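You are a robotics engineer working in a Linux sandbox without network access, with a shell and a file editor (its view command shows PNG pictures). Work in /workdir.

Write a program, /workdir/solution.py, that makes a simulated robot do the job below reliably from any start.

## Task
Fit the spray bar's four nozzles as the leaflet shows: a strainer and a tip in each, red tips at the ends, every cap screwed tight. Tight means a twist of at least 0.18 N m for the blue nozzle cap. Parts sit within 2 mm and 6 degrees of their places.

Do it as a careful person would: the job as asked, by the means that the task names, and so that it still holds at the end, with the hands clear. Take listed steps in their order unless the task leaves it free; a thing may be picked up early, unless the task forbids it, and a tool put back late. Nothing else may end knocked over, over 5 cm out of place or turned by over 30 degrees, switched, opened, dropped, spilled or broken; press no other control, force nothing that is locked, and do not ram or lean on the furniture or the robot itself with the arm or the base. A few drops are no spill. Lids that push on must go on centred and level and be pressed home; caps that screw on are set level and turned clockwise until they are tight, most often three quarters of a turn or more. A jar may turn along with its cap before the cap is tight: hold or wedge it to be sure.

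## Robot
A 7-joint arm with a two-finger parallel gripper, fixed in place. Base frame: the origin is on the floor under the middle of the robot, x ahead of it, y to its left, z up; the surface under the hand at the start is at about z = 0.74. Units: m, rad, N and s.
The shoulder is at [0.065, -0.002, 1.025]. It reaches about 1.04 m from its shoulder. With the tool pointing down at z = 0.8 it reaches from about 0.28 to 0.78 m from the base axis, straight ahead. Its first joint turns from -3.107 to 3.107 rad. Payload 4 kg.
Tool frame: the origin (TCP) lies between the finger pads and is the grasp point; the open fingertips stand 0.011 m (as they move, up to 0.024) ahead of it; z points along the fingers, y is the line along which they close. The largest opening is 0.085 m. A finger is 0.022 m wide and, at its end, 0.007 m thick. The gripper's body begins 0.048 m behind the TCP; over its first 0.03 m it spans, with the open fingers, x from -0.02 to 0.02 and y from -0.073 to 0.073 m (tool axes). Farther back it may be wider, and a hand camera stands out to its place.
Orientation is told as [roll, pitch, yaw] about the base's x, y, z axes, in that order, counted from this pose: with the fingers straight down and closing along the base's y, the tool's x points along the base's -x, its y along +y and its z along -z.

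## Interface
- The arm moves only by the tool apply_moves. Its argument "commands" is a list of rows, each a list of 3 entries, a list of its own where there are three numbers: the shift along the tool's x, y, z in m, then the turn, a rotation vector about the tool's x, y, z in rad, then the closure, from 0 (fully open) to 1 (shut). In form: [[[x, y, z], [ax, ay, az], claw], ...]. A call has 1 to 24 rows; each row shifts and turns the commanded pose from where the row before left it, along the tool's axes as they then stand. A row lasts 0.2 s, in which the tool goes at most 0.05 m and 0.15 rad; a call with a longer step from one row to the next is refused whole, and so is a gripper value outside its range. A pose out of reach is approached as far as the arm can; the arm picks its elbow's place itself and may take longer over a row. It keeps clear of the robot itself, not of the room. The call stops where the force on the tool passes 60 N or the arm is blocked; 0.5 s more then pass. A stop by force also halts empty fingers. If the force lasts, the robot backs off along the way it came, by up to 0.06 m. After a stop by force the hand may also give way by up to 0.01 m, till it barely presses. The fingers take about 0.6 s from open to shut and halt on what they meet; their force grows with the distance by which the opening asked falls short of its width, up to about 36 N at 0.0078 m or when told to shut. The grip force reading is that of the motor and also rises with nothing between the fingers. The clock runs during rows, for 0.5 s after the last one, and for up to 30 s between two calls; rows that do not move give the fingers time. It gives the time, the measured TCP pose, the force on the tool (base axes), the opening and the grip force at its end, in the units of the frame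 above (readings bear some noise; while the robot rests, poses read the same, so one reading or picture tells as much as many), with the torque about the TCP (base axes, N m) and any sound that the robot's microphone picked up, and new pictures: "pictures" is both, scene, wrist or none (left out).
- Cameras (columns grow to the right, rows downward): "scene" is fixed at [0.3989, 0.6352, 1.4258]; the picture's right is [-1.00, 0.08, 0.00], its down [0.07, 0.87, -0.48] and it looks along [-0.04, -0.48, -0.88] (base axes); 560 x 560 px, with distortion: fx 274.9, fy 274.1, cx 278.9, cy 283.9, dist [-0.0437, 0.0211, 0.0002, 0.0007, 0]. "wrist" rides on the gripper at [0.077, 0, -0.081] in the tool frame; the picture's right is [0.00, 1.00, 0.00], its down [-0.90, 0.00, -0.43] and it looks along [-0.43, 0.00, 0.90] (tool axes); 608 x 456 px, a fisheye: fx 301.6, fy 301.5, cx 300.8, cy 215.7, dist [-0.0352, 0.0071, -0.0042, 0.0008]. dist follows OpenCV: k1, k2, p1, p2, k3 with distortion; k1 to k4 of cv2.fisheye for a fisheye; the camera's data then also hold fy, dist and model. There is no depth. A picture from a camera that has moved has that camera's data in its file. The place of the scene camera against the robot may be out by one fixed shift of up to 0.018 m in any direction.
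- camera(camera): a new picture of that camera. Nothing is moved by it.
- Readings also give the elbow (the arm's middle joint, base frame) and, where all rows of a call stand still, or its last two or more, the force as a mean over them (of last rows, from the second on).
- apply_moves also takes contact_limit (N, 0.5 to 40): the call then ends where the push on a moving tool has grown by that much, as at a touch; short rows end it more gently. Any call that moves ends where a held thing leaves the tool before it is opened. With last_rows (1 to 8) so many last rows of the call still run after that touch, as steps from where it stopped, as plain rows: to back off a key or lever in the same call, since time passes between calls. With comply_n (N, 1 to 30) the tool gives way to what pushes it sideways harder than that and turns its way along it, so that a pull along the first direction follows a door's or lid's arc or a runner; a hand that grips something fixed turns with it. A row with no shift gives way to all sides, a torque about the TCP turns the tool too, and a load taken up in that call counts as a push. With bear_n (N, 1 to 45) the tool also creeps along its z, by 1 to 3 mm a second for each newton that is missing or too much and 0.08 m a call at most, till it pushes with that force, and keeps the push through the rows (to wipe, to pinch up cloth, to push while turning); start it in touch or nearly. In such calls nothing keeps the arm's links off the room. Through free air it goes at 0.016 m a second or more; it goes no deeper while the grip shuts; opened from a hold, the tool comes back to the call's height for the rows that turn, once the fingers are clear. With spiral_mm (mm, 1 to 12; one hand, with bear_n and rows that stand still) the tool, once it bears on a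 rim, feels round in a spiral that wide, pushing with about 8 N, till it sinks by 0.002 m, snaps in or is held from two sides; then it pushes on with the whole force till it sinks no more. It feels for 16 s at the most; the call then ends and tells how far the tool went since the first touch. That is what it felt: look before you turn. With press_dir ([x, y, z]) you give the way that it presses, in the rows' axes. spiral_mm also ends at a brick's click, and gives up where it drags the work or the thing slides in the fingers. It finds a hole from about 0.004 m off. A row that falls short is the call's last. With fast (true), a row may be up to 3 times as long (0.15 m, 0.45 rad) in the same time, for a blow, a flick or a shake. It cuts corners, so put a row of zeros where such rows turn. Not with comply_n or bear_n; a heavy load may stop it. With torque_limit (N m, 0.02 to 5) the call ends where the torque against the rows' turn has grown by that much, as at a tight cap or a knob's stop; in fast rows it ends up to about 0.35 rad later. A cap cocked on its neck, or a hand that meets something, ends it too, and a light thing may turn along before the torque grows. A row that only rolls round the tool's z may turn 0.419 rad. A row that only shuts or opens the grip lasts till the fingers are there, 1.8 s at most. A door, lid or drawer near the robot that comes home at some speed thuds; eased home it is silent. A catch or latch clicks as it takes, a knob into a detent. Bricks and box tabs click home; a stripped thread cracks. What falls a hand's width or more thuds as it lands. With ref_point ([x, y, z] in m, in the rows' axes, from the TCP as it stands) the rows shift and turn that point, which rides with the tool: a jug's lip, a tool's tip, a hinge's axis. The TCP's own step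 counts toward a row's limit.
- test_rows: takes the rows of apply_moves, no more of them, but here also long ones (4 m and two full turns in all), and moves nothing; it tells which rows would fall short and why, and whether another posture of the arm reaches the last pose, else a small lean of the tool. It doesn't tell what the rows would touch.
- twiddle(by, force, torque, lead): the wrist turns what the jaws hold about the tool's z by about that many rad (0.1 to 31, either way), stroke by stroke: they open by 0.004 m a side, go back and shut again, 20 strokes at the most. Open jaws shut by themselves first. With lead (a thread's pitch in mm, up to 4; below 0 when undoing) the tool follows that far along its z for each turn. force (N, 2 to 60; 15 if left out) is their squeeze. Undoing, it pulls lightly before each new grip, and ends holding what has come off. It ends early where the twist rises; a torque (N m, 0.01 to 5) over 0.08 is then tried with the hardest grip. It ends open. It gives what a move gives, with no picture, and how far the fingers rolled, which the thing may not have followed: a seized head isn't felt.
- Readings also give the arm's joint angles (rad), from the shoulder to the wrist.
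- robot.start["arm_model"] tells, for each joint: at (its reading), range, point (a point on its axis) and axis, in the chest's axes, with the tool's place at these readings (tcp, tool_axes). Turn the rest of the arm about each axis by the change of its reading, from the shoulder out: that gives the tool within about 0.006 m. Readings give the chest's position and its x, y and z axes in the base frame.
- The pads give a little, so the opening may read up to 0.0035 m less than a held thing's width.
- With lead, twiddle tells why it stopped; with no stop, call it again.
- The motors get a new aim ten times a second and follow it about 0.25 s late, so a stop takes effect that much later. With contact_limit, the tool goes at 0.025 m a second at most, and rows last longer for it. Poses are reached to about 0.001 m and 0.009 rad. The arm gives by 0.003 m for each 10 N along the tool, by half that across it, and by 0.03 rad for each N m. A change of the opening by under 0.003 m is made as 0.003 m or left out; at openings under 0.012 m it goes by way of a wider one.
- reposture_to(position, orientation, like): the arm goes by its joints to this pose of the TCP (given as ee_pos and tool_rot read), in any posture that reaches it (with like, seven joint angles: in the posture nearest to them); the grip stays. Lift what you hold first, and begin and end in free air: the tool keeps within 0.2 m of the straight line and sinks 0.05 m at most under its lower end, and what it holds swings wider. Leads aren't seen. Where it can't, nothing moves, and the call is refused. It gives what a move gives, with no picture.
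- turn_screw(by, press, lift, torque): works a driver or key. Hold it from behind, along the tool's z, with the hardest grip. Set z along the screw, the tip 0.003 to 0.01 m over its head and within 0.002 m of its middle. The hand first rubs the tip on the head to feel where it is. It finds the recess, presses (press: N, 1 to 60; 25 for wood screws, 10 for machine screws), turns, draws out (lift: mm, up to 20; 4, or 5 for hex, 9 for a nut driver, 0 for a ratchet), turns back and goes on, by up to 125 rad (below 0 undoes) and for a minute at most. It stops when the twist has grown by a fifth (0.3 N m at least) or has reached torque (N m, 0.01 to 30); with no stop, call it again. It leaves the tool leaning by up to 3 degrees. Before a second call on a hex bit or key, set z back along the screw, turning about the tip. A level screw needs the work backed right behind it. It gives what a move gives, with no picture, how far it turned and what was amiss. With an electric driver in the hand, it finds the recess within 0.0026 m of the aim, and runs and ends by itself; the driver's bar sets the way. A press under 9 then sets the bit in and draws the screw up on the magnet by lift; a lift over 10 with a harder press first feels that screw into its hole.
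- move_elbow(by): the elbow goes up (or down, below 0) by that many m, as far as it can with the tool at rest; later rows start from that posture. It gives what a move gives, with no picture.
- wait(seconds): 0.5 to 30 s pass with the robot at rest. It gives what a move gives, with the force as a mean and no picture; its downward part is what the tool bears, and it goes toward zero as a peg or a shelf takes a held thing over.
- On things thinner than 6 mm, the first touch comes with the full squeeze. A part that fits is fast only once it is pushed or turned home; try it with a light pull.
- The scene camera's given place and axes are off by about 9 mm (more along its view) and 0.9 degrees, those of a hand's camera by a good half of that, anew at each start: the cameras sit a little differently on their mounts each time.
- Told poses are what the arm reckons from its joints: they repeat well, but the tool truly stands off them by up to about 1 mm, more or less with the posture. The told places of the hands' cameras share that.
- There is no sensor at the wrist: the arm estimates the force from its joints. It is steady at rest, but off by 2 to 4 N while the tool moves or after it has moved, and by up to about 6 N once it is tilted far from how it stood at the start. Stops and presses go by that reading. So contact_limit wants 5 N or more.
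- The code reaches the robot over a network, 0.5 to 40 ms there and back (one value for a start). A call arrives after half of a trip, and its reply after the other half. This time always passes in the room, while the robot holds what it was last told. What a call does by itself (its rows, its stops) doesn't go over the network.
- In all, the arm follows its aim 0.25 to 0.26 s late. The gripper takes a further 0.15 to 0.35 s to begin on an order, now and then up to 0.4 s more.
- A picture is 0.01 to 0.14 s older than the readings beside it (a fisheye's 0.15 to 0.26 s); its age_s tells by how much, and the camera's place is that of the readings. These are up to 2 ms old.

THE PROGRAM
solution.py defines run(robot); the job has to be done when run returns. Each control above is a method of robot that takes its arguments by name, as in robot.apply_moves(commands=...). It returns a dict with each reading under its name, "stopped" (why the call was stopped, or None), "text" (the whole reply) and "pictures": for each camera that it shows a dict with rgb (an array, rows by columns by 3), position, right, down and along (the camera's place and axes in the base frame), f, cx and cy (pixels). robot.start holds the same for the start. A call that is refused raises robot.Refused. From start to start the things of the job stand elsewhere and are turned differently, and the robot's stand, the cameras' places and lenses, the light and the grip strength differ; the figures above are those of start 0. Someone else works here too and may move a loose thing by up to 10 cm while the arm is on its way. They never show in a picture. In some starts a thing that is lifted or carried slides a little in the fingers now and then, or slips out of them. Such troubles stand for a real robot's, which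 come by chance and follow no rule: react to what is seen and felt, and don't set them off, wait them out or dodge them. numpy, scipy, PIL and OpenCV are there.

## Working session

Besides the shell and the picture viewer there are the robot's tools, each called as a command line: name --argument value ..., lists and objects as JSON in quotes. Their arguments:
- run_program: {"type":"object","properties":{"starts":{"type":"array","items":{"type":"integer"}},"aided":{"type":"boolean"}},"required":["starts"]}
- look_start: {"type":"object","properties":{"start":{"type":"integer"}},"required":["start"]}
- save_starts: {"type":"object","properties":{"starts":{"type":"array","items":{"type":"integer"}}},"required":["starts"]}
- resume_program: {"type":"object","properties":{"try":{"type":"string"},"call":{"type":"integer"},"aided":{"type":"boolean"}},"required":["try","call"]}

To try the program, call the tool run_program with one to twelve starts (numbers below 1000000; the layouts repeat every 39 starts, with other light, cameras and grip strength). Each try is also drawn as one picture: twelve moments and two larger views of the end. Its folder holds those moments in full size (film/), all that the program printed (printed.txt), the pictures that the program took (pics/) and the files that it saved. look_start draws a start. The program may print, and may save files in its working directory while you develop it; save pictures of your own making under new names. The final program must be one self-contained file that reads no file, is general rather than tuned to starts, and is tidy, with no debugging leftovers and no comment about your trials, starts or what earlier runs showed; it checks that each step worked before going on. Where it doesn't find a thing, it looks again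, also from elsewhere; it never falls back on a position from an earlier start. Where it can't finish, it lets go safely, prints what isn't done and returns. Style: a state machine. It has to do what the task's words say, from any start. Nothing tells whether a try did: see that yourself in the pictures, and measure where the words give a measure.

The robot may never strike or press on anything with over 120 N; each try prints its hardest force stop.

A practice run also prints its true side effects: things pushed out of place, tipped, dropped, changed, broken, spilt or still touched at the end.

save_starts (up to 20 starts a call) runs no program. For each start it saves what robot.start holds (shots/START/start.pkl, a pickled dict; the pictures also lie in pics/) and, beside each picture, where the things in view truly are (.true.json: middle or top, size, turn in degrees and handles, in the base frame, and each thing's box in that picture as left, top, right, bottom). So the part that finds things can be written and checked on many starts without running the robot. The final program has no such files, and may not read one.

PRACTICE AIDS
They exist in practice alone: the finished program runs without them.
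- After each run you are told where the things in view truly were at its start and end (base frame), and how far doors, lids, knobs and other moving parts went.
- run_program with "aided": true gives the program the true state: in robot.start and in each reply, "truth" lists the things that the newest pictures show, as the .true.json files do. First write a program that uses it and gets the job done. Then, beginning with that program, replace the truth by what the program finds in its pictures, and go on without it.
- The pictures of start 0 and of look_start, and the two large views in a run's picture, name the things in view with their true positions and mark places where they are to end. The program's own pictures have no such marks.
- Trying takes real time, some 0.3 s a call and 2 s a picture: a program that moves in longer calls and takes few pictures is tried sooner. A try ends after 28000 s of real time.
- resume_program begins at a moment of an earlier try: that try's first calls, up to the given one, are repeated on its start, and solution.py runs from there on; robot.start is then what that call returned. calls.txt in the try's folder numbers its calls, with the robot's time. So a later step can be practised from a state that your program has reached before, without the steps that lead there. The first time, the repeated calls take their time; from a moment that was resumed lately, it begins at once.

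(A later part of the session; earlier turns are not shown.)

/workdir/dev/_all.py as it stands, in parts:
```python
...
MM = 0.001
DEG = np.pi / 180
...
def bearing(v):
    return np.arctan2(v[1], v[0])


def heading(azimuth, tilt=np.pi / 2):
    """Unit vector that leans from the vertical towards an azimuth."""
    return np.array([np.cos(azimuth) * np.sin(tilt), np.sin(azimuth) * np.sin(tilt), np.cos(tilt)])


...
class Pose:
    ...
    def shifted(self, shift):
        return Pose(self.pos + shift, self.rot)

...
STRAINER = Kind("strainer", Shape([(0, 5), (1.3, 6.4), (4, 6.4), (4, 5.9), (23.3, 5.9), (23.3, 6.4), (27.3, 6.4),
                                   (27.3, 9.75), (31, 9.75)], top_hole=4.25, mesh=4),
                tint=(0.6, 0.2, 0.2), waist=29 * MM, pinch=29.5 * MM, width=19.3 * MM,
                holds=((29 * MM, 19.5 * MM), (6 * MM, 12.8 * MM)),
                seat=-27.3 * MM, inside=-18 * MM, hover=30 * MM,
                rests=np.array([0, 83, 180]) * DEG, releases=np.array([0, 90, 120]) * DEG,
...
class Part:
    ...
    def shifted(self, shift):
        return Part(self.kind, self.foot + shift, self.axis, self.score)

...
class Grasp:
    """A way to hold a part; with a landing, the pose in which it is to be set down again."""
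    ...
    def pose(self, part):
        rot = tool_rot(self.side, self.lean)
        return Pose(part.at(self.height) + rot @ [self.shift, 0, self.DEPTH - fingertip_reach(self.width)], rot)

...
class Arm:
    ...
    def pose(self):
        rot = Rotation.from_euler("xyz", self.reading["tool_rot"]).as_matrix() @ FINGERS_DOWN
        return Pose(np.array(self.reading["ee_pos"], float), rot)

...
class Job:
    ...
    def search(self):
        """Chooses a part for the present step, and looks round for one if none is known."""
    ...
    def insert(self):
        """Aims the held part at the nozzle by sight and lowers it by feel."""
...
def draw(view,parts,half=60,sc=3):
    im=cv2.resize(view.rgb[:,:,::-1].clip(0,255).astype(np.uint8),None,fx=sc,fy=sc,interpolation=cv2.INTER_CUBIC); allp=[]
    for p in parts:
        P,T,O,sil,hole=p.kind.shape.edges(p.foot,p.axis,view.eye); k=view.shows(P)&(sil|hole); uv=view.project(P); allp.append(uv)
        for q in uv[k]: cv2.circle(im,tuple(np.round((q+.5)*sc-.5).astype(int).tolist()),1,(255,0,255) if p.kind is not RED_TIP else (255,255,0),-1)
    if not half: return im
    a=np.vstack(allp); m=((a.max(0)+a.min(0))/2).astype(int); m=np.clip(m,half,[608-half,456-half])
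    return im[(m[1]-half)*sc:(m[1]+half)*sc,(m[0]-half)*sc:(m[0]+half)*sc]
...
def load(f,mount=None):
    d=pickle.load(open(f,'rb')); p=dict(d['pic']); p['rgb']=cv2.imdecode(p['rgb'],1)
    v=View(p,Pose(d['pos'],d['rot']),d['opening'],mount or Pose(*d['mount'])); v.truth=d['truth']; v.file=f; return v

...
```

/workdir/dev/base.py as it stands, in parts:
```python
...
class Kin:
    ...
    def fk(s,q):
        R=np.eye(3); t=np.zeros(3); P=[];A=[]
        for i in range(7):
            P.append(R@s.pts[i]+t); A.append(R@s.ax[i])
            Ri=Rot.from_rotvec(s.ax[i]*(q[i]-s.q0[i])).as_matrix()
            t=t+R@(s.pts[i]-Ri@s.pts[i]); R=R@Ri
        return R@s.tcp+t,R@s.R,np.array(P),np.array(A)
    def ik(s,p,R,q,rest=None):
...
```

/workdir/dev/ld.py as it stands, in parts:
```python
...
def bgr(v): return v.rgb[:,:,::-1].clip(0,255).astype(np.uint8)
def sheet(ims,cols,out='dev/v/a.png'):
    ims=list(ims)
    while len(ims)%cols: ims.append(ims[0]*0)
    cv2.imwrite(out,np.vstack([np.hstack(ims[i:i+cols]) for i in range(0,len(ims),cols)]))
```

```bash
cd /workdir && cat dev/ld.py dev/t_plan.py dev/base.py; ls runs/013_start9 | head -20; head -50 runs/013_start9/printed.txt | cut -c1-260
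```

```text
import sys,glob,os,importlib.util
sys.path.insert(0,'/workdir')
src=''.join(open(f).read() for f in sorted(glob.glob('/workdir/src/*.py')))+open('/workdir/dev/hook.py').read()
open('/workdir/dev/_all.py','w').write(src)
from _all import *
import _all
def cal(run):
    d=pickle.load(open(run+'/cal.pkl','rb')); return Pose(*d['mount']),Bar(*d['bar'])
def bgr(v): return v.rgb[:,:,::-1].clip(0,255).astype(np.uint8)
def sheet(ims,cols,out='dev/v/a.png'):
    ims=list(ims)
    while len(ims)%cols: ims.append(ims[0]*0)
    cv2.imwrite(out,np.vstack([np.hstack(ims[i:i+cols]) for i in range(0,len(ims),cols)]))
import sys,time; sys.path.insert(0,'dev')
from ld import *
ims=[]
KINDS=(STRAINER,RED_TIP,YELLOW_TIP,CAP)
for s in (5,29,13):
    mount,bar=cal(f'runs/010_start{s}'); reach=Reach(pickle.load(open(f'shots/{s}/start.pkl','rb')))
    S=[load(f) for f in sorted(glob.glob(f'runs/010_start{s}/v*survey.pkl'))]
    over=load(glob.glob(f'runs/010_start{s}/v*over.pkl')[0],mount)
    tall=tall_things(over,bar); fixed=np.vstack([tall,bar_points(bar)]); L=bar.frame.into(tall); print(len(tall),len(fixed))
    im=bgr(over).copy()
    for p in over.project(tall*[1,1,0]+[0,0,.74])[::3]: cv2.circle(im,p.astype(int).tolist(),1,(255,0,255),-1)
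    ims.append(im)
    for i in range(12):
        A,B=[load(glob.glob(f'runs/010_start{s}/v*_{t}{i}.pkl')[0]) for t in 'AB']; t0=time.time()
        c=A.tool.pos+.077*A.tool.rot[:,0]; others=spot_parts(A,bar,KINDS if i>7 else KINDS[1:]); p=min(others,key=lambda x:norm(flat(x.middle-c)))
        q=identify(p.kind,p.middle,[A,B]); t1=time.time()
        sur=Surround(q,[A,B,S[2-i//4]],others,bar,fixed); t2=time.time()
        if q.stands: q=fit(q.tilted(0),[A,B],(2,1.2,1.2),sway=1e-4); g=plan_grasp(q,sur,reach,lambda g:0)
        else: q=q.tilted(min(q.kind.rests,key=lambda r:abs(r-q.tilt))); g=plan_righting(q,sur,reach,lambda g:0)
        if g is None: print(s,i,show(q),'NO PLAN'); continue
        print(s,i,show(q),'| side %.0f lean %.0f shift %.1f spare %.0f room %.1f'%(wrap(g.side-bar.outward)/DEG,g.lean/DEG,g.shift*1e3,g.spare*1e3,1e3*g.room(q,sur.obstacles(q.middle,q.lowest))),'%.1f %.1f %.1f'%(t1-t0,t2-t1,time.time()-t2))
        if g.landing:
            h=q.into(g.pose(q)).out_of(g.landing); print('     hold',g.height,'landing',bar.frame.into(h.middle)*1e3,show(h),'tool z',g.landing.rot[:,2]@bar.frame.rot,'cam up',g.landing.rot[2,0])
            if len(ims)%3: ims.append(cv2.resize(cv2.applyColorMap(np.clip((sur.points[::-1,:,2]-.738)*6000,0,255).astype(np.uint8),cv2.COLORMAP_JET),(608,456)))
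    while len(ims)%3: ims.append(im*0)
sheet(ims,3)
import numpy as np, cv2, pickle
from scipy.spatial.transform import Rotation as Rot
R0=np.diag([-1.,1,-1])
def rpy2R(r): return Rot.from_euler('xyz',r).as_matrix()@R0
def R2rpy(R): return Rot.from_matrix(R@R0).as_euler('xyz')
def rz(a): return Rot.from_euler('z',a).as_matrix()
def ry(a): return Rot.from_euler('y',a).as_matrix()
def rx(a): return Rot.from_euler('x',a).as_matrix()
def down(yaw,pitch=0,roll=0): return rz(yaw)@ry(pitch)@rx(roll)@R0
class Arm:
    def __init__(s,robot):
        s.r=robot; s.last=robot.start; s.claw=0.; s.n=0; s.log=[]
    @property
    def p(s): return np.array(s.last['ee_pos'])
    @property
    def R(s): return rpy2R(s.last['tool_rot'])
    def rows(s,p,R,step=0.045,turn=0.14,p0=None,R0_=None):
        p0=s.p if p0 is None else p0; Ra=s.R if R0_ is None else R0_
        rv=Rot.from_matrix(Ra.T@R).as_rotvec()
        n=max(1,int(np.ceil(max(np.linalg.norm(p-p0)/step,np.linalg.norm(rv)/turn))))
        out=[]
        for i in range(n):
            Ri=Ra@Rot.from_rotvec(rv*i/n).as_matrix()
            out.append([(Ri.T@(p-p0)/n).tolist(),(rv/n).tolist(),s.claw])
        return out
    def do(s,rows,**k):
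        k.setdefault('pictures','none')
        s.last=s.r.apply_moves(commands=rows,**k); return s.last
    def go(s,p,R,step=0.045,**k):
        rows=s.rows(np.array(p,float),R,step)
        while len(rows)>24:
            s.do(rows[:24]); rows=rows[24:]
        r=s.do(rows,**k)
        print('go',np.round(p,4),'err',np.round((s.p-p)*1000,1),np.round(np.degrees(Rot.from_matrix(s.R@R.T).as_rotvec()),2),r['stopped'],'F',r['wrist_force'],'q',r['joint angles'],'t',r['clock'])
        return r
    def grip(s,c,**k):
        s.claw=c; r=s.do([[[0,0,0],[0,0,0],c]],**k); print('grip',c,r['width'],r['grasp_force']); return r
    def pic(s,name,cam='wrist'):
        r=s.r.camera(camera=cam)
        pic=r['pictures'][cam] if 'pictures' in r else r[cam]
        pickle.dump(dict(pic=pic,truth=r.get('truth'),last={k:v for k,v in s.last.items() if k not in('pictures','wrist','scene')},keys=list(r.keys())),open(name+'.pkl','wb'))
        cv2.imwrite(name+'.png',pic['rgb'][:,:,::-1])
        return r
    def camat(s,target,dist,yaw,pitch=0,**k):
        R=down(yaw,pitch); cam=np.array(target)-dist*R@np.array([-.43,0,.903])
        return s.go(cam-R@np.array([.077,0,-.081]),R,**k)
class Kin:
    def __init__(s,start):
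        m=start['arm_model']; s.q0=np.array(m['at']); s.lim=np.array(m['range'])
        C=np.array(start['chest axes']).T; c=np.array(start['chest position'])
        s.pts=np.array(m['point'])@C.T+c; ax=np.array(m['axis'])@C.T; s.ax=ax/np.linalg.norm(ax,axis=1)[:,None]
        s.tcp=C@np.array(m['tcp'])+c; s.R=C@np.array(m['tool_axes']).T
    def fk(s,q):
        R=np.eye(3); t=np.zeros(3); P=[];A=[]
        for i in range(7):
            P.append(R@s.pts[i]+t); A.append(R@s.ax[i])
            Ri=Rot.from_rotvec(s.ax[i]*(q[i]-s.q0[i])).as_matrix()
            t=t+R@(s.pts[i]-Ri@s.pts[i]); R=R@Ri
        return R@s.tcp+t,R@s.R,np.array(P),np.array(A)
    def ik(s,p,R,q,rest=None):
        q=np.array(q,float)
        for it in range(100):
            pp,RR,P,A=s.fk(q)
            e=np.r_[p-pp,0.3*Rot.from_matrix(R@RR.T).as_rotvec()]
            J=np.vstack([np.cross(A,pp-P).T,0.3*A.T])
            Ji=J.T@np.linalg.inv(J@J.T+1e-4*np.eye(6))
            dq=Ji@e
            if it<60:
                z=np.zeros(7); z[2]=-0.3*q[2]
                dq+=z-Ji@(J@z)
            elif np.linalg.norm(e)<1e-4: break
            q=np.clip(q+dq/max(1,np.abs(dq).max()/0.3),s.lim[:,0],s.lim[:,1])
        return q,np.linalg.norm(e)
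def wrap(a): return (a+np.pi)%(2*np.pi)-np.pi
def home(a,K,p,R):
    q1=np.arctan2(p[1],p[0]); yaw=np.arctan2(-R[1,0],-R[0,0])
    q,e=K.ik(np.array(p),R,[q1,0.4,0,1.4,0,1.3,wrap(np.pi-q1+yaw)])
    a.last=a.r.reposture_to(position=list(map(float,p)),orientation=R2rpy(R).tolist(),like=q.tolist())
    print('home',q.round(2),e,a.last['joint angles'],a.last['ee_pos'],a.last['tool_rot'],a.last['clock'],a.last['stopped'])
calls.txt
film
film.png
pics
printed.txt
solution.py
v001_find_bar.pkl
v002_find_bar.pkl
v003_measure_bar.pkl
v004_measure_bar.pkl
v005_measure_bar.pkl
v006_measure_bar.pkl
v007_measure_bar.pkl
v008_measure_bar.pkl
v009_measure_bar.pkl
v010_survey.pkl
v011_survey.pkl
v012_survey.pkl
v013_inspect.pkl
v014_inspect.pkl
== 0s c0 v0 strainer0 find_bar
== 10s c3 v2 strainer0 measure_bar
   elbow [0.358, 0.852, -0.36, 1.098, -0.169, 1.292, 1.777]
   bar [499.76 387.69 826.31] -46.159893282133396 0.09918965523958434 [4, 4, 2, 2, 2, 4, 2, 3] [-0.07  2.56  1.37]
== 55s c31 v9 strainer0 survey
   loose [('red tip', [354.0, 313.0], np.float64(0.97)), ('yellow tip', [373.0, 202.0], np.float64(0.92)), ('cap', [681.0, 59.0], np.float64(0.95)), ('cap', [713.0, 162.0], np.float64(0.96)), ('cap', [678.0, 233.0], np.float64(0.83)), ('strainer', [484.0, 233.
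== 70s c40 v12 strainer0 search
== 70s c40 v12 strainer0 inspect
   measured strainer foot [219.81 570.34 746.27] tilt 0.0 az -0 sc 0.92 [true-est [ 0.19 -0.34 -0.77] T0]
   grasp twist 6 lean 0 h 29.5 shift 0.0 spare 14 room 18.0 land None
== 80s c46 v14 strainer0 pick
   hover strainer foot [219.78 570.73 746.27] tilt 0.0 az 49 sc 0.89 [true-est [ 0.22 -0.73 -0.77] T0] [-0.03  0.39  0.  ]
   gripped strainer foot [-0.19  0.54 48.62] tilt 179.8 az -90 sc 0.89 0.0198 23.6
   held v16 [-0.13  0.17  0.  ] 0.66 free [-2.08  0.2   2.42] [-0.69 -1.92] 0.76 ('true', array([-0.65,  0.87, -0.23]), 1)
== 95s c56 v16 strainer0 insert
   held v17 [ 0.31 -0.06 -0.  ] 0.18 free [-0.59  0.16 -0.  ] [-5.27  1.18] 0.17 []
   slide [ 1.56 -0.   -2.04] 0.4559279623811968 0.1671016380399697 0.7531572082751284
The strainer has slid in the fingers and is taken anew.
== 101s c60 v17 strainer0 set_down
   landed [-0.2 -0.3 -2.4]
== 113s c65 v17 strainer0 inspect
== 119s c69 v18 strainer0 search
== 119s c69 v18 strainer0 inspect
   measured strainer foot [322.89 557.33 745.93] tilt 0.0 az -0 sc 0.87 [true-est [ 0.11 -0.33 -0.43] T0]
   grasp twist 45 lean 0 h 29.5 shift 0.0 spare 14 room 14.3 land None
== 128s c75 v20 strainer0 pick
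   hover strainer foot [322.62 557.25 745.93] tilt 0.0 az 70 sc 0.85 [true-est [ 0.38 -0.25 -0.43] T0] [-0.27 -0.08  0.  ]
   gripped strainer foot [ 0.01  0.25 49.97] tilt 179.8 az -45 sc 0.85 0.0198 23.6
   held v22 [-0.35 -0.04  0.  ] 0.60 free [-2.02 -0.14  2.1 ] [ 2.4  -2.56] 0.72 ('true', array([-0.34,  0.53, -0.57]), 1)
== 144s c85 v22 strainer0 insert
Setback: the arm was stopped: stopped in row 5: the held thing left the tool; the commanded pose is now the measured one
== 147s c87 v22 strainer0 recover
== 149s c89 v22 strainer0 check
   seated strainer foot [405.82 486.93 799.01] tilt 0.0 az 117 sc 0.40 [ -0.44   1.87 -27.3 ] bare 0.8182200427820272
   seated strainer foot [406.26 484.92 799.01] tilt 0.0 az -41 sc 0.52 [  0.01  -0.15 -27.3 ] bare 0.974185318460176
== 154s c95 v24 strainer0 search
== 154s c95 v24 strainer0 inspect
   measured strainer foot [336.17 665.78 746.36] tilt 0.0 az -0 sc 0.92 [true-est [-0.17  0.22 -0.86] T0]
   grasp twist -3 lean 12 h 29.5 shift 1.0 spare 14 room 25.0 land None
== 163s c101 v26 strainer0 pick
   hover strainer foot [336.21 665.82 746.37] tilt 0.0 az 76 sc 0.90 [true-est [-0.21  0.18 -0.87] T0] [0.04 0.04 0.  ]
   gripped strainer foot [-7.36  0.14 48.17] tilt 167.8 az -0 sc 0.90 0.0198 24.4
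   held v28 [-0.17  0.13  0.  ] 0.67 free [-2.85 -0.07  3.24] [2.99 0.86] 0.77 ('true', array([ 0.08, -0.2 , -0.12]), 1)
== 178s c111 v28 strainer0 insert
   held v29 [0.12 0.25 0.  ] 0.61 free [-1.48  0.03  1.68] [6.68 4.19] 0.66 ('true', array([0.07, 0.33, 0.35]), 1)
   slide [ 1.19  0.   -1.48] 5.212836771606149 0.6502868987419438 0.7560397125559485
   target nozzle foot [406.02 484.82 825.31] tilt 0.0 az 57 sc 0.90 [-0.23 -0.24  0.  ]
   aimed [-0.09  0.01  2.62]
   lowered [  0.31   0.31 -24.58] stopped in row 16: the force on the tool changed by as much as was asked; the commanded pose now lies on the row's line, as far along as the tool got [1.1, -1.8, 1.5]
== 193s c121 v29 strainer0 check
```

```bash
cd /workdir && for s in 9 13 31 36 38 24; do echo "#### $s"; grep -n -B4 -A3 -E "left the|slid in|not go in|did not close" runs/013_start$s/printed.txt | cut -c1-200 | head -60; done
```

```text
#### 9
14-   held v16 [-0.13  0.17  0.  ] 0.66 free [-2.08  0.2   2.42] [-0.69 -1.92] 0.76 ('true', array([-0.65,  0.87, -0.23]), 1)
15-== 95s c56 v16 strainer0 insert
16-   held v17 [ 0.31 -0.06 -0.  ] 0.18 free [-0.59  0.16 -0.  ] [-5.27  1.18] 0.17 []
17-   slide [ 1.56 -0.   -2.04] 0.4559279623811968 0.1671016380399697 0.7531572082751284
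18:The strainer has slid in the fingers and is taken anew.
19-== 101s c60 v17 strainer0 set_down
20-   landed [-0.2 -0.3 -2.4]
21-== 113s c65 v17 strainer0 inspect
--
27-   hover strainer foot [322.62 557.25 745.93] tilt 0.0 az 70 sc 0.85 [true-est [ 0.38 -0.25 -0.43] T0] [-0.27 -0.08  0.  ]
28-   gripped strainer foot [ 0.01  0.25 49.97] tilt 179.8 az -45 sc 0.85 0.0198 23.6
29-   held v22 [-0.35 -0.04  0.  ] 0.60 free [-2.02 -0.14  2.1 ] [ 2.4  -2.56] 0.72 ('true', array([-0.34,  0.53, -0.57]), 1)
30-== 144s c85 v22 strainer0 insert
31:Setback: the arm was stopped: stopped in row 5: the held thing left the tool; the commanded pose is now the measured one
32-== 147s c87 v22 strainer0 recover
33-== 149s c89 v22 strainer0 check
34-   seated strainer foot [405.82 486.93 799.01] tilt 0.0 az 117 sc 0.40 [ -0.44   1.87 -27.3 ] bare 0.8182200427820272
#### 13
118-   held v55 [-0.27  0.02 -0.  ] 0.84 free [-0.06  0.02  0.31] [-2.95 -0.56] 0.92 ('true', array([-0.51,  0.81,  2.17]), 42)
119-== 398s c242 v55 yellow tip1 insert
120-   held v56 [0.18 0.1  0.  ] 0.37 free [0.1  0.09 0.11] [0.23 1.1 ] 0.37 ('true', array([ 1.25, -0.88,  0.71]), 1)
121-   slide [ 0.35  0.   -0.1 ] 3.230636023787375 0.35370078171318076 0.9496153649572436
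122:The yellow tip has slid in the fingers and is taken anew.
123-== 406s c246 v56 yellow tip1 set_down
124-   landed [-0.2  0.6 -0.2]
125-== 420s c251 v56 yellow tip1 inspect
#### 31
180-   hover cap foot [542.92  94.05 746.52] tilt 0.0 az 37 sc 0.77 [true-est [ 0.08 -1.05 -0.92] T0] [ 0.67 -0.59 -0.01]
181-   gripped cap foot [-0.55  0.23 29.58] tilt 179.7 az -37 sc 0.77 0.0315 27.4
182-   held v76 [0.11 0.21 0.01] 0.64 free [-1.18  0.16  1.89] [-1.37 -0.19] 0.85 ('true', array([-0.19,  1.24, -0.08]), 0)
183-== 595s c362 v76 cap0 insert
184:Setback: the arm was stopped: stopped in row 6: the held thing left the tool; the commanded pose is now the measured one
185-== 596s c363 v76 cap0 recover
186-== 599s c365 v76 cap0 search
187-== 599s c365 v76 cap0 inspect
#### 36
114-   hover yellow tip foot [287.89 392.74 756.48] tilt 107.4 az -139 sc 0.96 [true-est [0.45 0.39 0.96] T107] [-0.09 -0.53 -0.03]
115-   gripped yellow tip foot [ 6.66 -0.13 17.74] tilt 72.7 az 180 sc 0.96 0.0189 27.8
116-   held v52 [-0.37 -0.01 -0.  ] 0.85 free [ 0.36 -0.04 -0.74] [-0.38  0.02] 0.85 ('true', array([-0.05,  0.7 , -0.96]), 107)
117-== 351s c232 v52 yellow tip2 set_down
118:Setback: the arm was stopped: stopped in row 10: the held thing left the tool; the commanded pose is now the measured one
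119-== 355s c234 v52 yellow tip2 recover
120-== 357s c236 v52 yellow tip2 search
121-== 361s c239 v53 yellow tip2 inspect
--
234-   hover cap foot [609.43 227.81 742.68] tilt 13.7 az -49 sc 0.87 [true-est [ 0.11 -1.12  1.19] T13] [-0.35  0.11  0.  ]
235-   gripped cap foot [-2.41  0.11 29.62] tilt 166.3 az -6 sc 0.87 0.0316 27.2
236-   held v93 [-0.34  0.1  -0.  ] 0.70 free [ 0.08  0.13 -0.55] [ 0.95 -1.  ] 0.73 ('true', array([ 0.99,  0.43, -1.19]), 14)
237-== 929s c456 v93 cap2 set_down
238:Setback: the arm was stopped: stopped in row 14: the held thing left the tool; the commanded pose is now the measured one
239-== 934s c458 v93 cap2 recover
240-== 936s c460 v93 cap2 search
241-== 936s c460 v93 cap2 inspect
#### 38
133-   hover yellow tip foot [524.51  82.41 748.68] tilt 43.4 az -82 sc 0.93 [true-est [-0.64  0.4  -1.04] T42] [-0.01  0.05 -0.07]
134-   gripped yellow tip foot [-0.26  0.01 37.04] tilt 178.8 az 22 sc 0.93 0.0116 23.8
135-   held v60 [0.11 0.05 0.  ] 0.80 free [-0.2   0.06  0.15] [1.5  0.35] 0.79 ('true', array([ 0.45, -0.32,  1.  ]), 42)
136-== 437s c272 v60 yellow tip2 insert
137:Setback: the arm was stopped: stopped in row 5: the held thing left the tool; the commanded pose is now the measured one
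138-== 440s c274 v60 yellow tip2 recover
139-== 442s c276 v60 yellow tip2 search
140-== 446s c279 v61 yellow tip2 inspect
#### 24
```

```bash
cd /workdir && sed -n 50,72p runs/013_start9/calls.txt | cut -c1-300; sed -n 80,92p runs/013_start9/calls.txt | cut -c1-300; cat > dev/sh.py <<'E'
import sys; sys.path.insert(0,'dev')
from ld import *
run=sys.argv[1]; ims=[]
for n in sys.argv[2:]:
    v=load(glob.glob(f'runs/{run}/v{int(n):03d}_*.pkl')[0]); im=bgr(v).copy(); cv2.putText(im,os.path.basename(v.file)[:-4]+' w%.1f'%(v.opening*1e3),(5,20),0,.6,(0,255,255),2); ims.append(im)
sheet(ims,min(3,len(ims)))
E
python dev/sh.py 013_start9 16 17 18 22 23 24
```

```text
50 84.9 s apply_moves
51 89.2 s apply_moves
52 90.0 s apply_moves
53 91.7 s apply_moves
54 92.9 s apply_moves
55 94.2 s apply_moves
56 95.0 s apply_moves
57 96.6 s apply_moves
58 98.7 s apply_moves
59 100.0 s apply_moves
60 100.8 s apply_moves
61 101.8 s apply_moves
62 103.9 s apply_moves
63 109.1 s apply_moves
64 111.6 s apply_moves
65 113.0 s apply_moves
66 114.5 s apply_moves
67 115.8 s apply_moves
68 118.0 s apply_moves
69 118.7 s apply_moves
70 121.2 s apply_moves
71 122.5 s apply_moves
72 124.5 s apply_moves
80 137.9 s apply_moves
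81 138.7 s apply_moves
82 140.3 s apply_moves
83 141.6 s apply_moves
84 142.9 s apply_moves
85 143.6 s apply_moves
86 145.2 s apply_moves
87 146.6 s apply_moves
88 148.1 s apply_moves
89 148.8 s apply_moves
90 149.8 s apply_moves
91 150.5 s apply_moves
92 151.3 s apply_moves
```

View /workdir/dev/v/a.png

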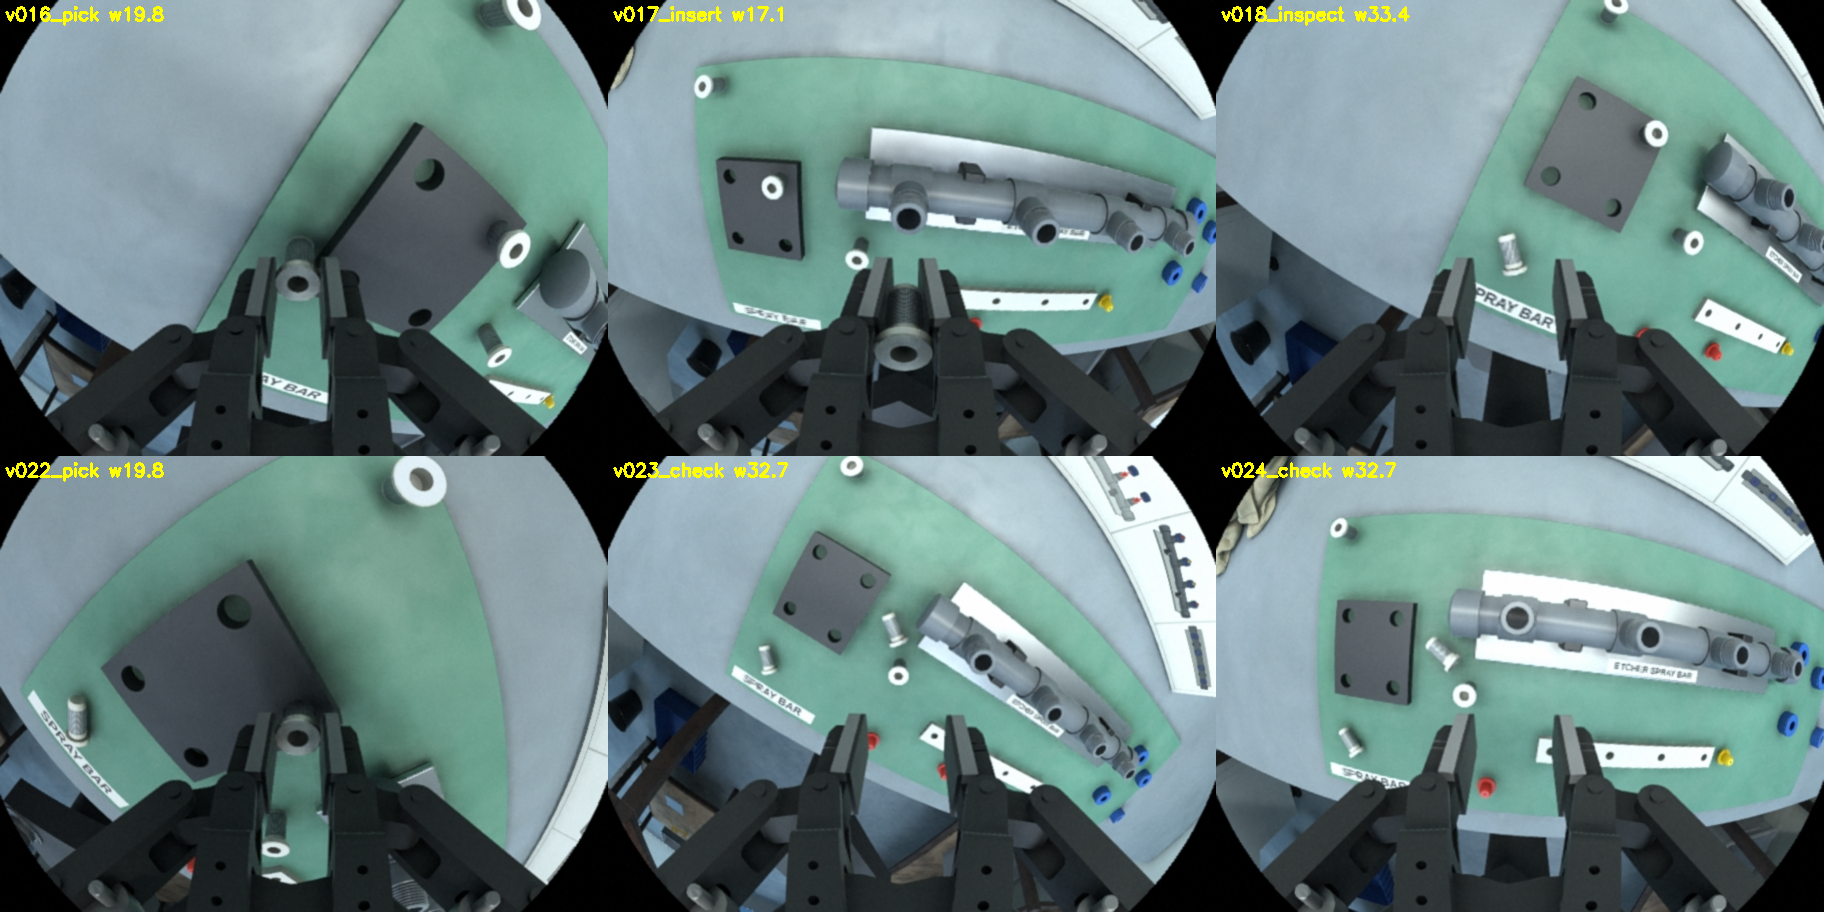

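```bash
cd /workdir && python - <<'E'
import sys; sys.path.insert(0,'dev')
from ld import *
ims=[]
for run,ns in (('013_start13',(55,56)),('013_start31',(77,)),('013_start36',(53,94)),('013_start38',(61,))):
  for n in ns:
    v=load(glob.glob(f'runs/{run}/v{int(n):03d}_*.pkl')[0]); im=bgr(v).copy(); cv2.putText(im,run[4:]+os.path.basename(v.file)[:-4]+' w%.1f'%(v.opening*1e3),(5,20),0,.6,(0,255,255),2); ims.append(im)
sheet(ims,3)
E
for s in 31 36 38; do echo "#### $s"; grep -A8 -E "left the" runs/013_start$s/printed.txt | grep -E "measured|grasp" | cut -c1-200 ; done; echo; grep -E "measured|grasp|Setback" runs/013_start9/printed.txt | tail -40 | cut -c1-180;
```

```text
#### 31
Setback: the arm was stopped: stopped in row 6: the held thing left the tool; the commanded pose is now the measured one
   measured cap foot [638.13 191.25 746.43] tilt 0.0 az -0 sc 0.87 [true-est [ 0.87 -2.25 -0.83] T0]
   grasp twist -2 lean 0 h 10.5 shift 0.0 spare 14 room 25.0 land None
#### 36
Setback: the arm was stopped: stopped in row 10: the held thing left the tool; the commanded pose is now the measured one
   measured yellow tip foot [424.55 244.2  758.37] tilt 107.0 az 124 sc 0.90 [true-est [-0.45 -0.35 -1.01] T108]
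   grasp twist -88 lean 50 h 7.2 shift 3.5 spare 14 room 19.3 land yellow tip foot [413.68 309.94 749.49] tilt 45.0 az -54 sc 0.90
Setback: the arm was stopped: stopped in row 14: the held thing left the tool; the commanded pose is now the measured one
   measured cap foot [587.04 349.96 746.13] tilt 0.0 az 180 sc 0.92 [true-est [-0.04  0.04 -0.53] T0]
   grasp twist -1 lean 0 h 10.5 shift 0.0 spare 14 room 10.3 land None
#### 38
Setback: the arm was stopped: stopped in row 5: the held thing left the tool; the commanded pose is now the measured one
   measured yellow tip foot [524.98 119.06 758.04] tilt 107.0 az 81 sc 0.83 [true-est [ 0.22 -0.91 -0.68] T108]
   grasp twist -113 lean 0 h 7.2 shift 0.0 spare 14 room 10.7 land yellow tip foot [538.4   69.03 758.31] tilt 107.0 az 98 sc 0.83

   measured strainer foot [219.81 570.34 746.27] tilt 0.0 az -0 sc 0.92 [true-est [ 0.19 -0.34 -0.77] T0]
   grasp twist 6 lean 0 h 29.5 shift 0.0 spare 14 room 18.0 land None
   measured strainer foot [322.89 557.33 745.93] tilt 0.0 az -0 sc 0.87 [true-est [ 0.11 -0.33 -0.43] T0]
   grasp twist 45 lean 0 h 29.5 shift 0.0 spare 14 room 14.3 land None
Setback: the arm was stopped: stopped in row 5: the held thing left the tool; the commanded pose is now the measured one
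   measured strainer foot [336.17 665.78 746.36] tilt 0.0 az -0 sc 0.92 [true-est [-0.17  0.22 -0.86] T0]
   grasp twist -3 lean 12 h 29.5 shift 1.0 spare 14 room 25.0 land None
   measured strainer foot [331.65 464.16 746.1 ] tilt 0.0 az -0 sc 0.92 [true-est [ 0.35 -0.16 -0.6 ] T0]
   grasp twist 6 lean 0 h 29.5 shift 0.0 spare 14 room 13.0 land None
   measured strainer foot [332.1  520.41 752.88] tilt 83.0 az -80 sc 0.74 [true-est [ 0.3  -0.25 -0.77] T83]
   grasp None
   measured strainer foot [189.83 520.31 752.58] tilt 83.0 az -96 sc 0.73 [true-est [-0.16 -0.02 -0.46] T83]
   grasp twist 14 lean 50 h 29.0 shift 3.5 spare 14 room 18.6 land strainer foot [318.16 435.02 746.31] tilt 0.0 az 71 sc 0.73
   measured strainer foot [319.13 435.44 746.19] tilt 0.0 az -0 sc 0.94 [true-est [-0.13 -0.44 -0.69] T0]
   grasp twist 6 lean 0 h 29.5 shift 0.0 spare 14 room 18.8 land None
   measured strainer foot [332.29 520.42 752.98] tilt 83.0 az -81 sc 0.76 [true-est [ 0.21 -0.24 -0.87] T83]
   grasp None
   measured strainer foot [498.57 216.04 783.18] tilt 180.0 az 142 sc 0.81
   grasp None
Setback: no strainer is to be seen that the hand can take
   measured strainer foot [332.33 520.56 752.59] tilt 83.0 az -81 sc 0.74 [true-est [ 0.15 -0.38 -0.48] T83]
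   grasp None
Setback: no strainer is to be seen that the hand can take
   measured strainer foot [332.31 520.62 753.08] tilt 83.0 az -81 sc 0.75 [true-est [ 0.2  -0.44 -0.97] T83]
   grasp None
Setback: no strainer is to be seen that the hand can take
```

View /workdir/dev/v/a.png

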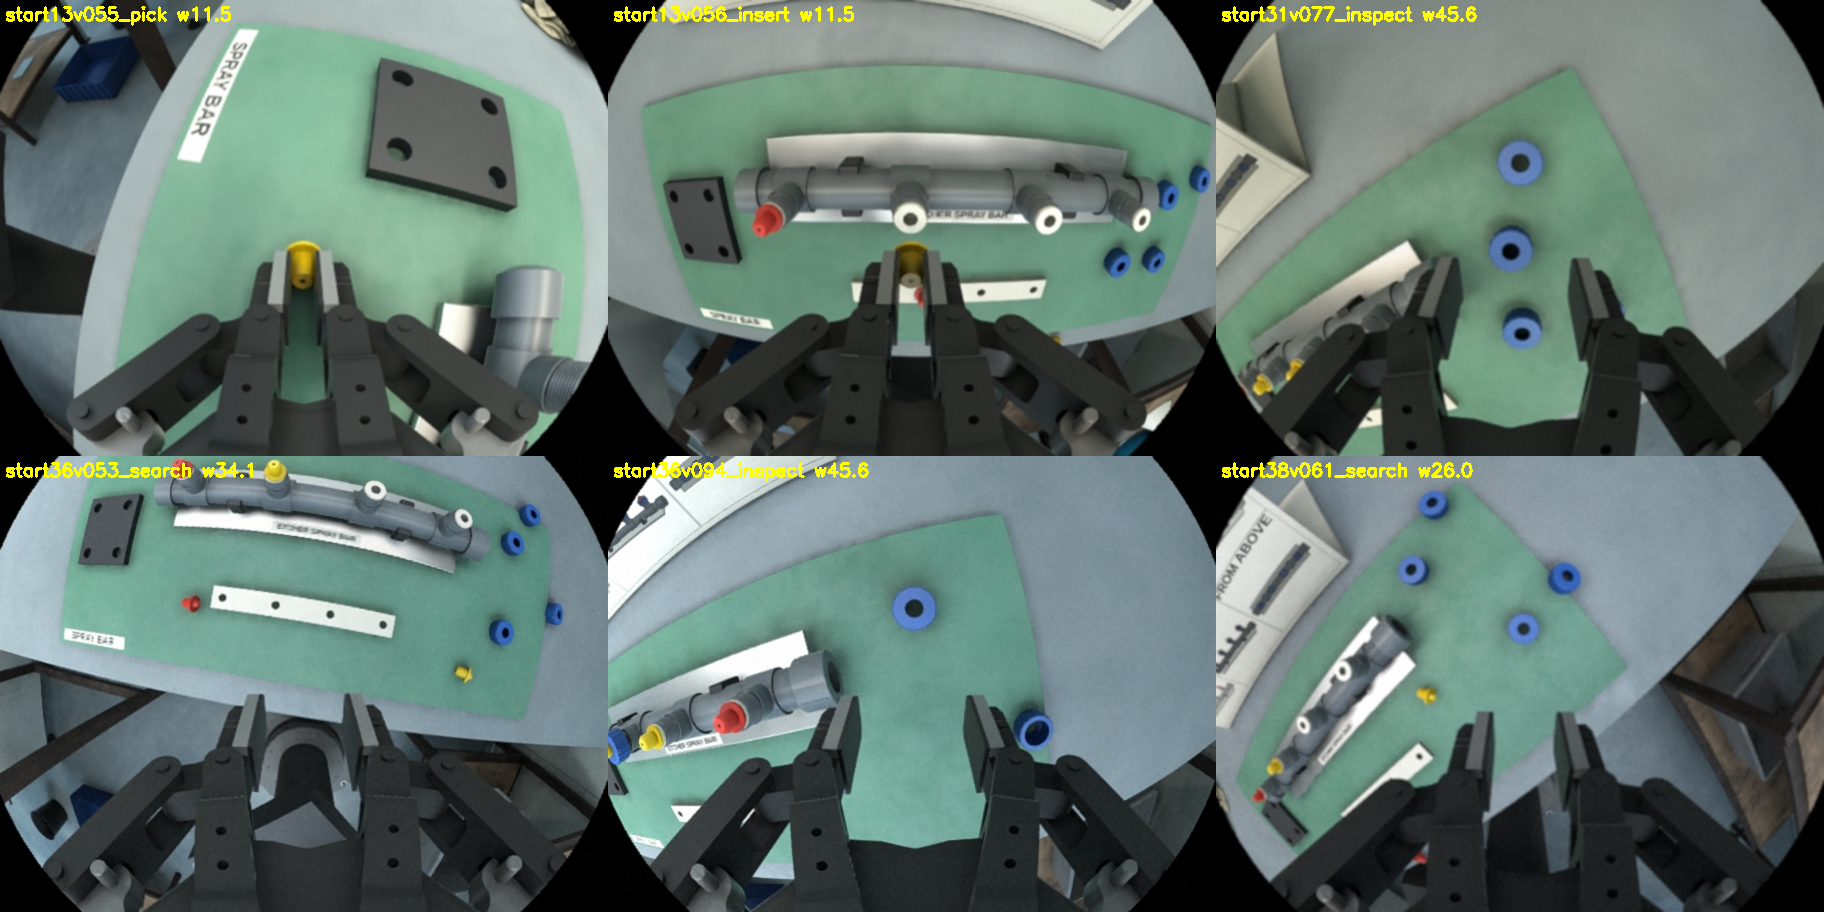

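```bash
cd /workdir && python - <<'E'
import re,glob,numpy as np
for f in sorted(glob.glob('runs/01[13]_start*/printed.txt')):
    L=open(f).read().split('\n'); last=None
    for i,l in enumerate(L):
        if l.startswith('=='): st=l.split()[-1]; head=l
        m=re.search(r"held v(\d+) .*'true', array\(\[(.*?)\]\), (\d+)",l)
        if m:
            t=np.array(eval(m.group(2)))
            if st=='pick': last=t
            elif last is not None and (np.abs(t-last).max()>1.7 or int(m.group(3))>3): print(f.split('/')[1],head,last,t,m.group(3),L[i+1][:90])
E
grep -h "twiddle" runs/013_start1/printed.txt | head -3 | cut -c1-700; grep -h "twiddle" runs/013_start13/printed.txt | head -2 | cut -c1-700; grep -n -B6 -m1 "does not reach" runs/013_start24/printed.txt | cut -c1-220;  grep -n "measured" runs/013_start24/printed.txt | head -5 | cut -c1-220; python -c "
import pickle,json;s=pickle.load(open('shots/24/start.pkl','rb'));print(s['arm_model'])"; grep -c inspect runs/013_start*/printed.txt;  grep -c measured runs/013_start*/printed.txt
```

```text
011_start5 == 1244s c566 v115 cap3 insert [0.28 0.7  0.09] [-0.02  0.71 -1.82] 0    target red tip foot [592.97 296.43 824.16] tilt 0.0 az 11 sc 0.66 [true-est [ 1.03 -0.4
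013_start13 == 398s c242 v55 yellow tip1 insert [-0.51  0.81  2.17] [ 1.25 -0.88  0.71] 1    slide [ 0.35  0.   -0.1 ] 3.230636023787375 0.35370078171318076 0.9496153649572436
013_start2 == 528s c324 v70 red tip3 insert [-1.24 -0.68 -0.43] [ 0.65 -0.27 -0.18] 1    slide [-0.08 -0.    0.05] 0.9148701161922335 0.9709219790454707 0.9486717726121328
013_start38 == 563s c340 v73 yellow tip2 insert [ 1.15 -0.14  0.11] [-0.74 -0.07  0.45] 2    slide [-0.11 -0.    0.23] 0.5779263875572026 0.7906711722736612 0.9330924467712329
   twiddle ['clock: 544.7', 'ee_pos: [0.4638, 0.3571, 0.8462]', 'tool_rot: [0.0, -0.012, 0.477]', 'wrist_force: [-0.5, 1.7, 1.6]', 'mean force: [-0.47, 1.65, 1.59]', 'torque: [-0.25, -0.16, -0.15]', 'width: 0.0456', 'grasp_force: 0.1', 'joint angles: [1.098, 0.798, 0.663, 1.484, -0.536, 1.035, -2.974]', 'fingers rolled: 15.882', 'strokes: 6']
   twiddle ['clock: 714.8', 'ee_pos: [0.4026, 0.5544, 0.847]', 'tool_rot: [0.006, 0.0, 1.112]', 'wrist_force: [0.0, 1.2, -0.4]', 'mean force: [0.09, 1.12, -0.4]', 'torque: [-0.02, 0.09, 0.02]', 'width: 0.0468', 'grasp_force: 0.1', 'joint angles: [1.196, 1.019, 0.492, 0.904, -0.436, 1.304, -2.829]', 'fingers rolled: 15.533', 'strokes: 6']
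   twiddle ['clock: 764.3', 'ee_pos: [0.4026, 0.5545, 0.8477]', 'tool_rot: [0.002, 0.003, -2.846]', 'wrist_force: [0.1, 0.4, -2.2]', 'mean force: [0.01, 0.45, -2.21]', 'torque: [-0.11, 0.12, 0.0]', 'width: 0.0468', 'grasp_force: 0.0', 'joint angles: [1.021, 0.991, 0.012, 0.895, -0.007, 1.253, -0.717]', 'fingers rolled: 3.299', 'strokes: 4', 'stopped: the twist at the wrist rose to the torque asked for']
69-== 233s c141 v33 strainer3 search
70-== 233s c141 v33 strainer3 inspect
71-   measured strainer foot [ 97.77 474.75 753.04] tilt 83.0 az -125 sc 0.78 [true-est [-0.05 -0.08 -0.93] T83]
72-   grasp twist -24 lean 50 h 29.0 shift 3.5 spare 14 room 15.2 land strainer foot [479.05 162.08 746.82] tilt 0.0 az -6 sc 0.78
73-== 246s c147 v35 strainer3 pick
74-   elbow [1.354, 0.447, -0.752, 2.372, 1.726, 0.953, -2.468]
75:Setback: the arm does not reach where it was sent
9:   measured strainer foot [126.49 524.07 746.76] tilt 0.0 az -0 sc 0.94 [true-est [ 0.51 -0.07 -1.26] T0]
17:   measured strainer foot [189.36 536.66 746.59] tilt 0.0 az -0 sc 0.93 [true-est [-0.36  0.34 -1.09] T0]
34:   measured strainer foot [158.98 440.32 746.37] tilt 0.0 az -0 sc 0.90 [true-est [ 0.02 -0.32 -0.87] T0]
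51:   measured strainer foot [260.46 496.01 746.22] tilt 0.0 az -0 sc 0.91 [true-est [ 0.54 -0.01 -0.72] T0]
71:   measured strainer foot [ 97.77 474.75 753.04] tilt 83.0 az -125 sc 0.78 [true-est [-0.05 -0.08 -0.93] T83]
{'at': [-0.43337, 0.42516, -1.18455, 1.42576, 0.39252, 1.54863, 2.41623], 'range': [[-3.05433, 3.05433], [-2.19911, 2.19911], [-3.05433, 3.05433], [0.03491, 2.53073], [-3.05433, 3.05433], [-2.04204, 2.04204], [-3.05433, 3.05433]], 'point': [[0.06, 0.0, -0.1284], [0.0577, -0.0049, 0.0], [0.1338, -0.0471, 0.1917], [0.2087, -0.0791, 0.3857], [0.3606, 0.0638, 0.3836], [0.4396, 0.1343, 0.3813], [0.4395, 0.1344, 0.2138]], 'axis': [[0.0, 0.0, 1.0], [0.4199, 0.9076, 0.0], [-0.3743, 0.1732, -0.911], [-0.6077, 0.6963, 0.3821], [-0.7472, -0.6642, 0.022], [-0.6644, 0.7474, -0.0003], [-0.0003, 0.0002, 1.0]], 'slides': [False, False, False, False, False, False, False], 'tcp': [0.4396, 0.1344, 0.0718], 'tool_axes': [[-1.0, -0.0013, -0.0003], [-0.0013, 1.0, -0.0002], [0.0003, -0.0002, -1.0]]}
runs/013_start1/printed.txt:9
runs/013_start13/printed.txt:16
runs/013_start14/printed.txt:11
runs/013_start17/printed.txt:12
runs/013_start2/printed.txt:12
runs/013_start24/printed.txt:17
runs/013_start3/printed.txt:11
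runs/013_start31/printed.txt:13
runs/013_start36/printed.txt:15
runs/013_start38/printed.txt:17
runs/013_start4/printed.txt:12
runs/013_start9/printed.txt:64
runs/013_start1/printed.txt:9
runs/013_start13/printed.txt:18
runs/013_start14/printed.txt:11
runs/013_start17/printed.txt:12
runs/013_start2/printed.txt:12
runs/013_start24/printed.txt:16
runs/013_start3/printed.txt:11
runs/013_start31/printed.txt:14
runs/013_start36/printed.txt:18
runs/013_start38/printed.txt:19
runs/013_start4/printed.txt:11
runs/013_start9/printed.txt:12
```

```bash
cd /workdir && python - <<'E'
import sys; sys.path.insert(0,'dev')
from ld import *
import base,json
st=pickle.load(open('shots/24/start.pkl','rb')); K=base.Kin(st)
p,R,_,_=K.fk([1.354, 0.447, -0.752, 2.372, 1.726, 0.953, -2.468]); print(p,R[:,2],Pose(p,R).twist/DEG)
part=Part(STRAINER,np.array([97.77,474.75,753.04])*MM,heading(-125*DEG,83*DEG))
g=Grasp(bearing(part.middle)-24*DEG,50*DEG,.029,.0195,.0035); P=g.pose(part).shifted(.035*Z); print(P.pos,P.rot[:,2])
for z in (0,.035,.16):
  for q5 in(0,1.5,-1.5,3):
    q,e=K.ik(P.pos+(z-.035)*Z,P.rot,[1.4,.4,0,2,q5,.5,-q5-.4]); print(z,q,e)
for t in load(glob.glob('runs/013_start24/v010*')[0]).truth['things'] if isinstance(load(glob.glob('runs/013_start24/v010*')[0]).truth,dict) else load(glob.glob('runs/013_start24/v012*')[0]).truth: print(t['name'],t['centre'],t.get('tilt'))
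E
sed -n 73,84p runs/013_start24/printed.txt | cut -c1-200; sed -n 146,156p runs/013_start24/calls.txt; sed -n 1,8p runs/013_start24/printed.txt | cut -c1-900; grep -n -A3 "not where" runs/013_start24/printed.txt | cut -c1-200
```

```text
[0.08 0.44 0.92] [ 0.39  0.61 -0.69] -20.621903806929833
[0.07 0.44 0.81] [ 0.44  0.63 -0.64]
0 [ 2.03  0.92  0.    2.41 -0.94 -0.98 -0.2 ] 7.14429923924818e-08
0 [ 1.61  1.04 -0.57  2.4   2.1   1.39 -3.05] 0.0010864857346646916
0 [ 2.71  1.22  0.98  2.44 -3.05  0.51  1.68] 9.871212091438015e-05
0 [ 1.61  1.04 -0.57  2.4   2.1   1.39 -3.05] 0.0010864858500006153
0.035 [ 2.03  0.8   0.    2.43 -1.01 -0.91 -0.09] 6.948613601558396e-08
0.035 [ 1.73  0.85 -0.4   2.42  2.05  1.18 -3.05] 0.0018636506664723024
0.035 [ 2.72  1.09  1.02  2.45 -3.05  0.44  1.79] 8.35375113104876e-05
0.035 [ 1.73  0.85 -0.4   2.42  2.05  1.18 -3.05] 0.001863651188605867
0.16 [ 2.92  0.67  1.31  2.4  -0.28 -0.07 -0.65] 2.541561034310719e-06
0.16 [ 2.03  0.36 -0.    2.37  1.69  0.74 -2.59] 2.7099892298479365e-10
0.16 [ 2.93  0.69  1.33  2.4  -3.05  0.07  2.12] 6.326997927227886e-05
0.16 [ 2.03  0.36  0.    2.37  1.69  0.74 -2.59] 3.551999749661401e-10
grey spray bar [0.416, 0.338, 0.786] 0
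nozzle strainer [0.127, 0.524, 0.761] 0
red spray tip [0.218, 0.198, 0.748] 108
nozzle strainer [0.189, 0.537, 0.761] 0
yellow spray tip [0.355, 0.231, 0.759] 0
nozzle strainer [0.159, 0.44, 0.761] 0
yellow spray tip [0.401, 0.154, 0.757] 0
nozzle strainer [0.261, 0.496, 0.761] 0
red spray tip [0.292, 0.214, 0.757] 0
blue nozzle cap [0.605, 0.122, 0.755] 0
blue nozzle cap [0.569, 0.055, 0.755] 0
blue nozzle cap [0.675, 0.223, 0.755] 0
blue nozzle cap [0.666, 0.134, 0.755] 0
spray bar kit board [0.378, 0.299, 0.749] 0
beige work t-shirt [0.133, 0.892, 0.781] None
== 246s c147 v35 strainer3 pick
   elbow [1.354, 0.447, -0.752, 2.372, 1.726, 0.953, -2.468]
Setback: the arm does not reach where it was sent
== 261s c158 v35 strainer3 recover
== 263s c160 v35 strainer3 search
== 263s c160 v35 strainer3 inspect
   elbow [1.251, 0.267, -0.37, 2.065, 0.278, 0.588, -0.431]
   measured strainer foot [ 97.53 474.95 752.91] tilt 83.0 az -124 sc 0.79 [true-est [ 0.11 -0.22 -0.8 ] T83]
   grasp twist -23 lean 50 h 29.0 shift 3.5 spare 14 room 14.8 land strainer foot [478.89 162.22 746.82] tilt 0.0 az -155 sc 0.79
== 275s c167 v37 strainer3 pick
   elbow [1.401, 0.431, -0.688, 2.372, 1.73, 0.92, -2.473]
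Setback: the arm does not reach where it was sent
146 245.2 s apply_moves
147 245.9 s apply_moves
148 247.5 s apply_moves
149 248.5 s apply_moves
150 249.2 s apply_moves
151 254.0 s apply_moves
152 255.9 s move_elbow
153 257.4 s apply_moves
154 258.1 s apply_moves
155 258.9 s apply_moves
156 259.6 s apply_moves
== 0s c0 v0 strainer0 find_bar
== 10s c3 v2 strainer0 measure_bar
   elbow [0.531, 0.567, -0.22, 1.518, 0.134, 1.072, 1.609]
   bar [415.   339.01 826.82] -43.08763002427223 0.12938938974787106 [4, 4, 2, 3, 3, 2, 3] [ 1.61 -3.16 -9.  ]
== 51s c28 v8 strainer0 survey
   loose [('strainer', [594.0, 475.0], np.float64(0.51)), ('strainer', [554.0, 498.0], np.float64(0.64)), ('cap', [676.0, 225.0], np.float64(0.96)), ('strainer', [398.0, 170.0], np.float64(0.53)), ('red tip', [218.0, 198.0], np.float64(0.93)), ('red tip', [291.0, 214.0], np.float64(0.98)), ('yellow tip', [401.0, 153.0], np.float64(0.97)), ('yellow tip', [354.0, 232.0], np.float64(0.98)), ('cap', [574.0, 52.0], np.float64(0.96)), ('cap', [611.0, 120.0], np.float64(0.96)), ('cap', [673.0, 132.0], np.float64(0.96)), ('strainer', [159.0, 438.0], np.float64(0.93)), ('strainer', [262.0, 497.0], np.float64(0.96)), ('strainer', [127.0, 526.0], np.float64(0.97)), ('strainer', [189.0, 539.0], np.float64(0.96)), ('strainer', [497.0, 521.0], np.float64(0.51))]
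== 68s c37 v11 strainer0 search
== 68s c37 v11 strainer0 inspect
13:Setback: the strainer is not where it was
14-== 88s c49 v14 strainer0 recover
15-== 90s c51 v14 strainer0 search
16-== 90s c51 v14 strainer0 inspect
```

```bash
cd /workdir && grep -n -B1 "783.18" runs/013_start9/printed.txt | cut -c1-100; grep -n -B1 -m1 "332.1  520" runs/013_start9/printed.txt | cut -c1-100; python - <<'E'
import sys,re; sys.path.insert(0,'dev')
from ld import *
L=open('runs/013_start9/printed.txt').read().split('\n'); ims=[]
for key,part in (('783.18',Part(STRAINER,np.array([498.57,216.04,783.18])*MM,-Z)),('332.1  520',Part(STRAINER,np.array([332.1,520.41,752.88])*MM,heading(-80*DEG,83*DEG)))):
    i=[k for k,l in enumerate(L) if key in l][0]; n=int(re.search(r' v(\d+) ',[l for l in L[:i] if l.startswith('==')][-1]).group(1))
    for k in (1,2):
        v=load(glob.glob(f'runs/013_start9/v{n+k:03d}_*.pkl')[0]); ims.append(draw(v,[part],75,3)); print(v.file)
sheet(ims,4)
E
```

```text
119-== 420s c253 v61 strainer3 inspect
120:   measured strainer foot [498.57 216.04 783.18] tilt 180.0 az 142 sc 0.81
75-== 251s c158 v38 strainer2 inspect
76:   measured strainer foot [332.1  520.41 752.88] tilt 83.0 az -80 sc 0.74 [true-est [ 0.3  -0.25 
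runs/013_start9/v062_inspect.pkl
runs/013_start9/v063_inspect.pkl
runs/013_start9/v039_inspect.pkl
runs/013_start9/v040_inspect.pkl
```

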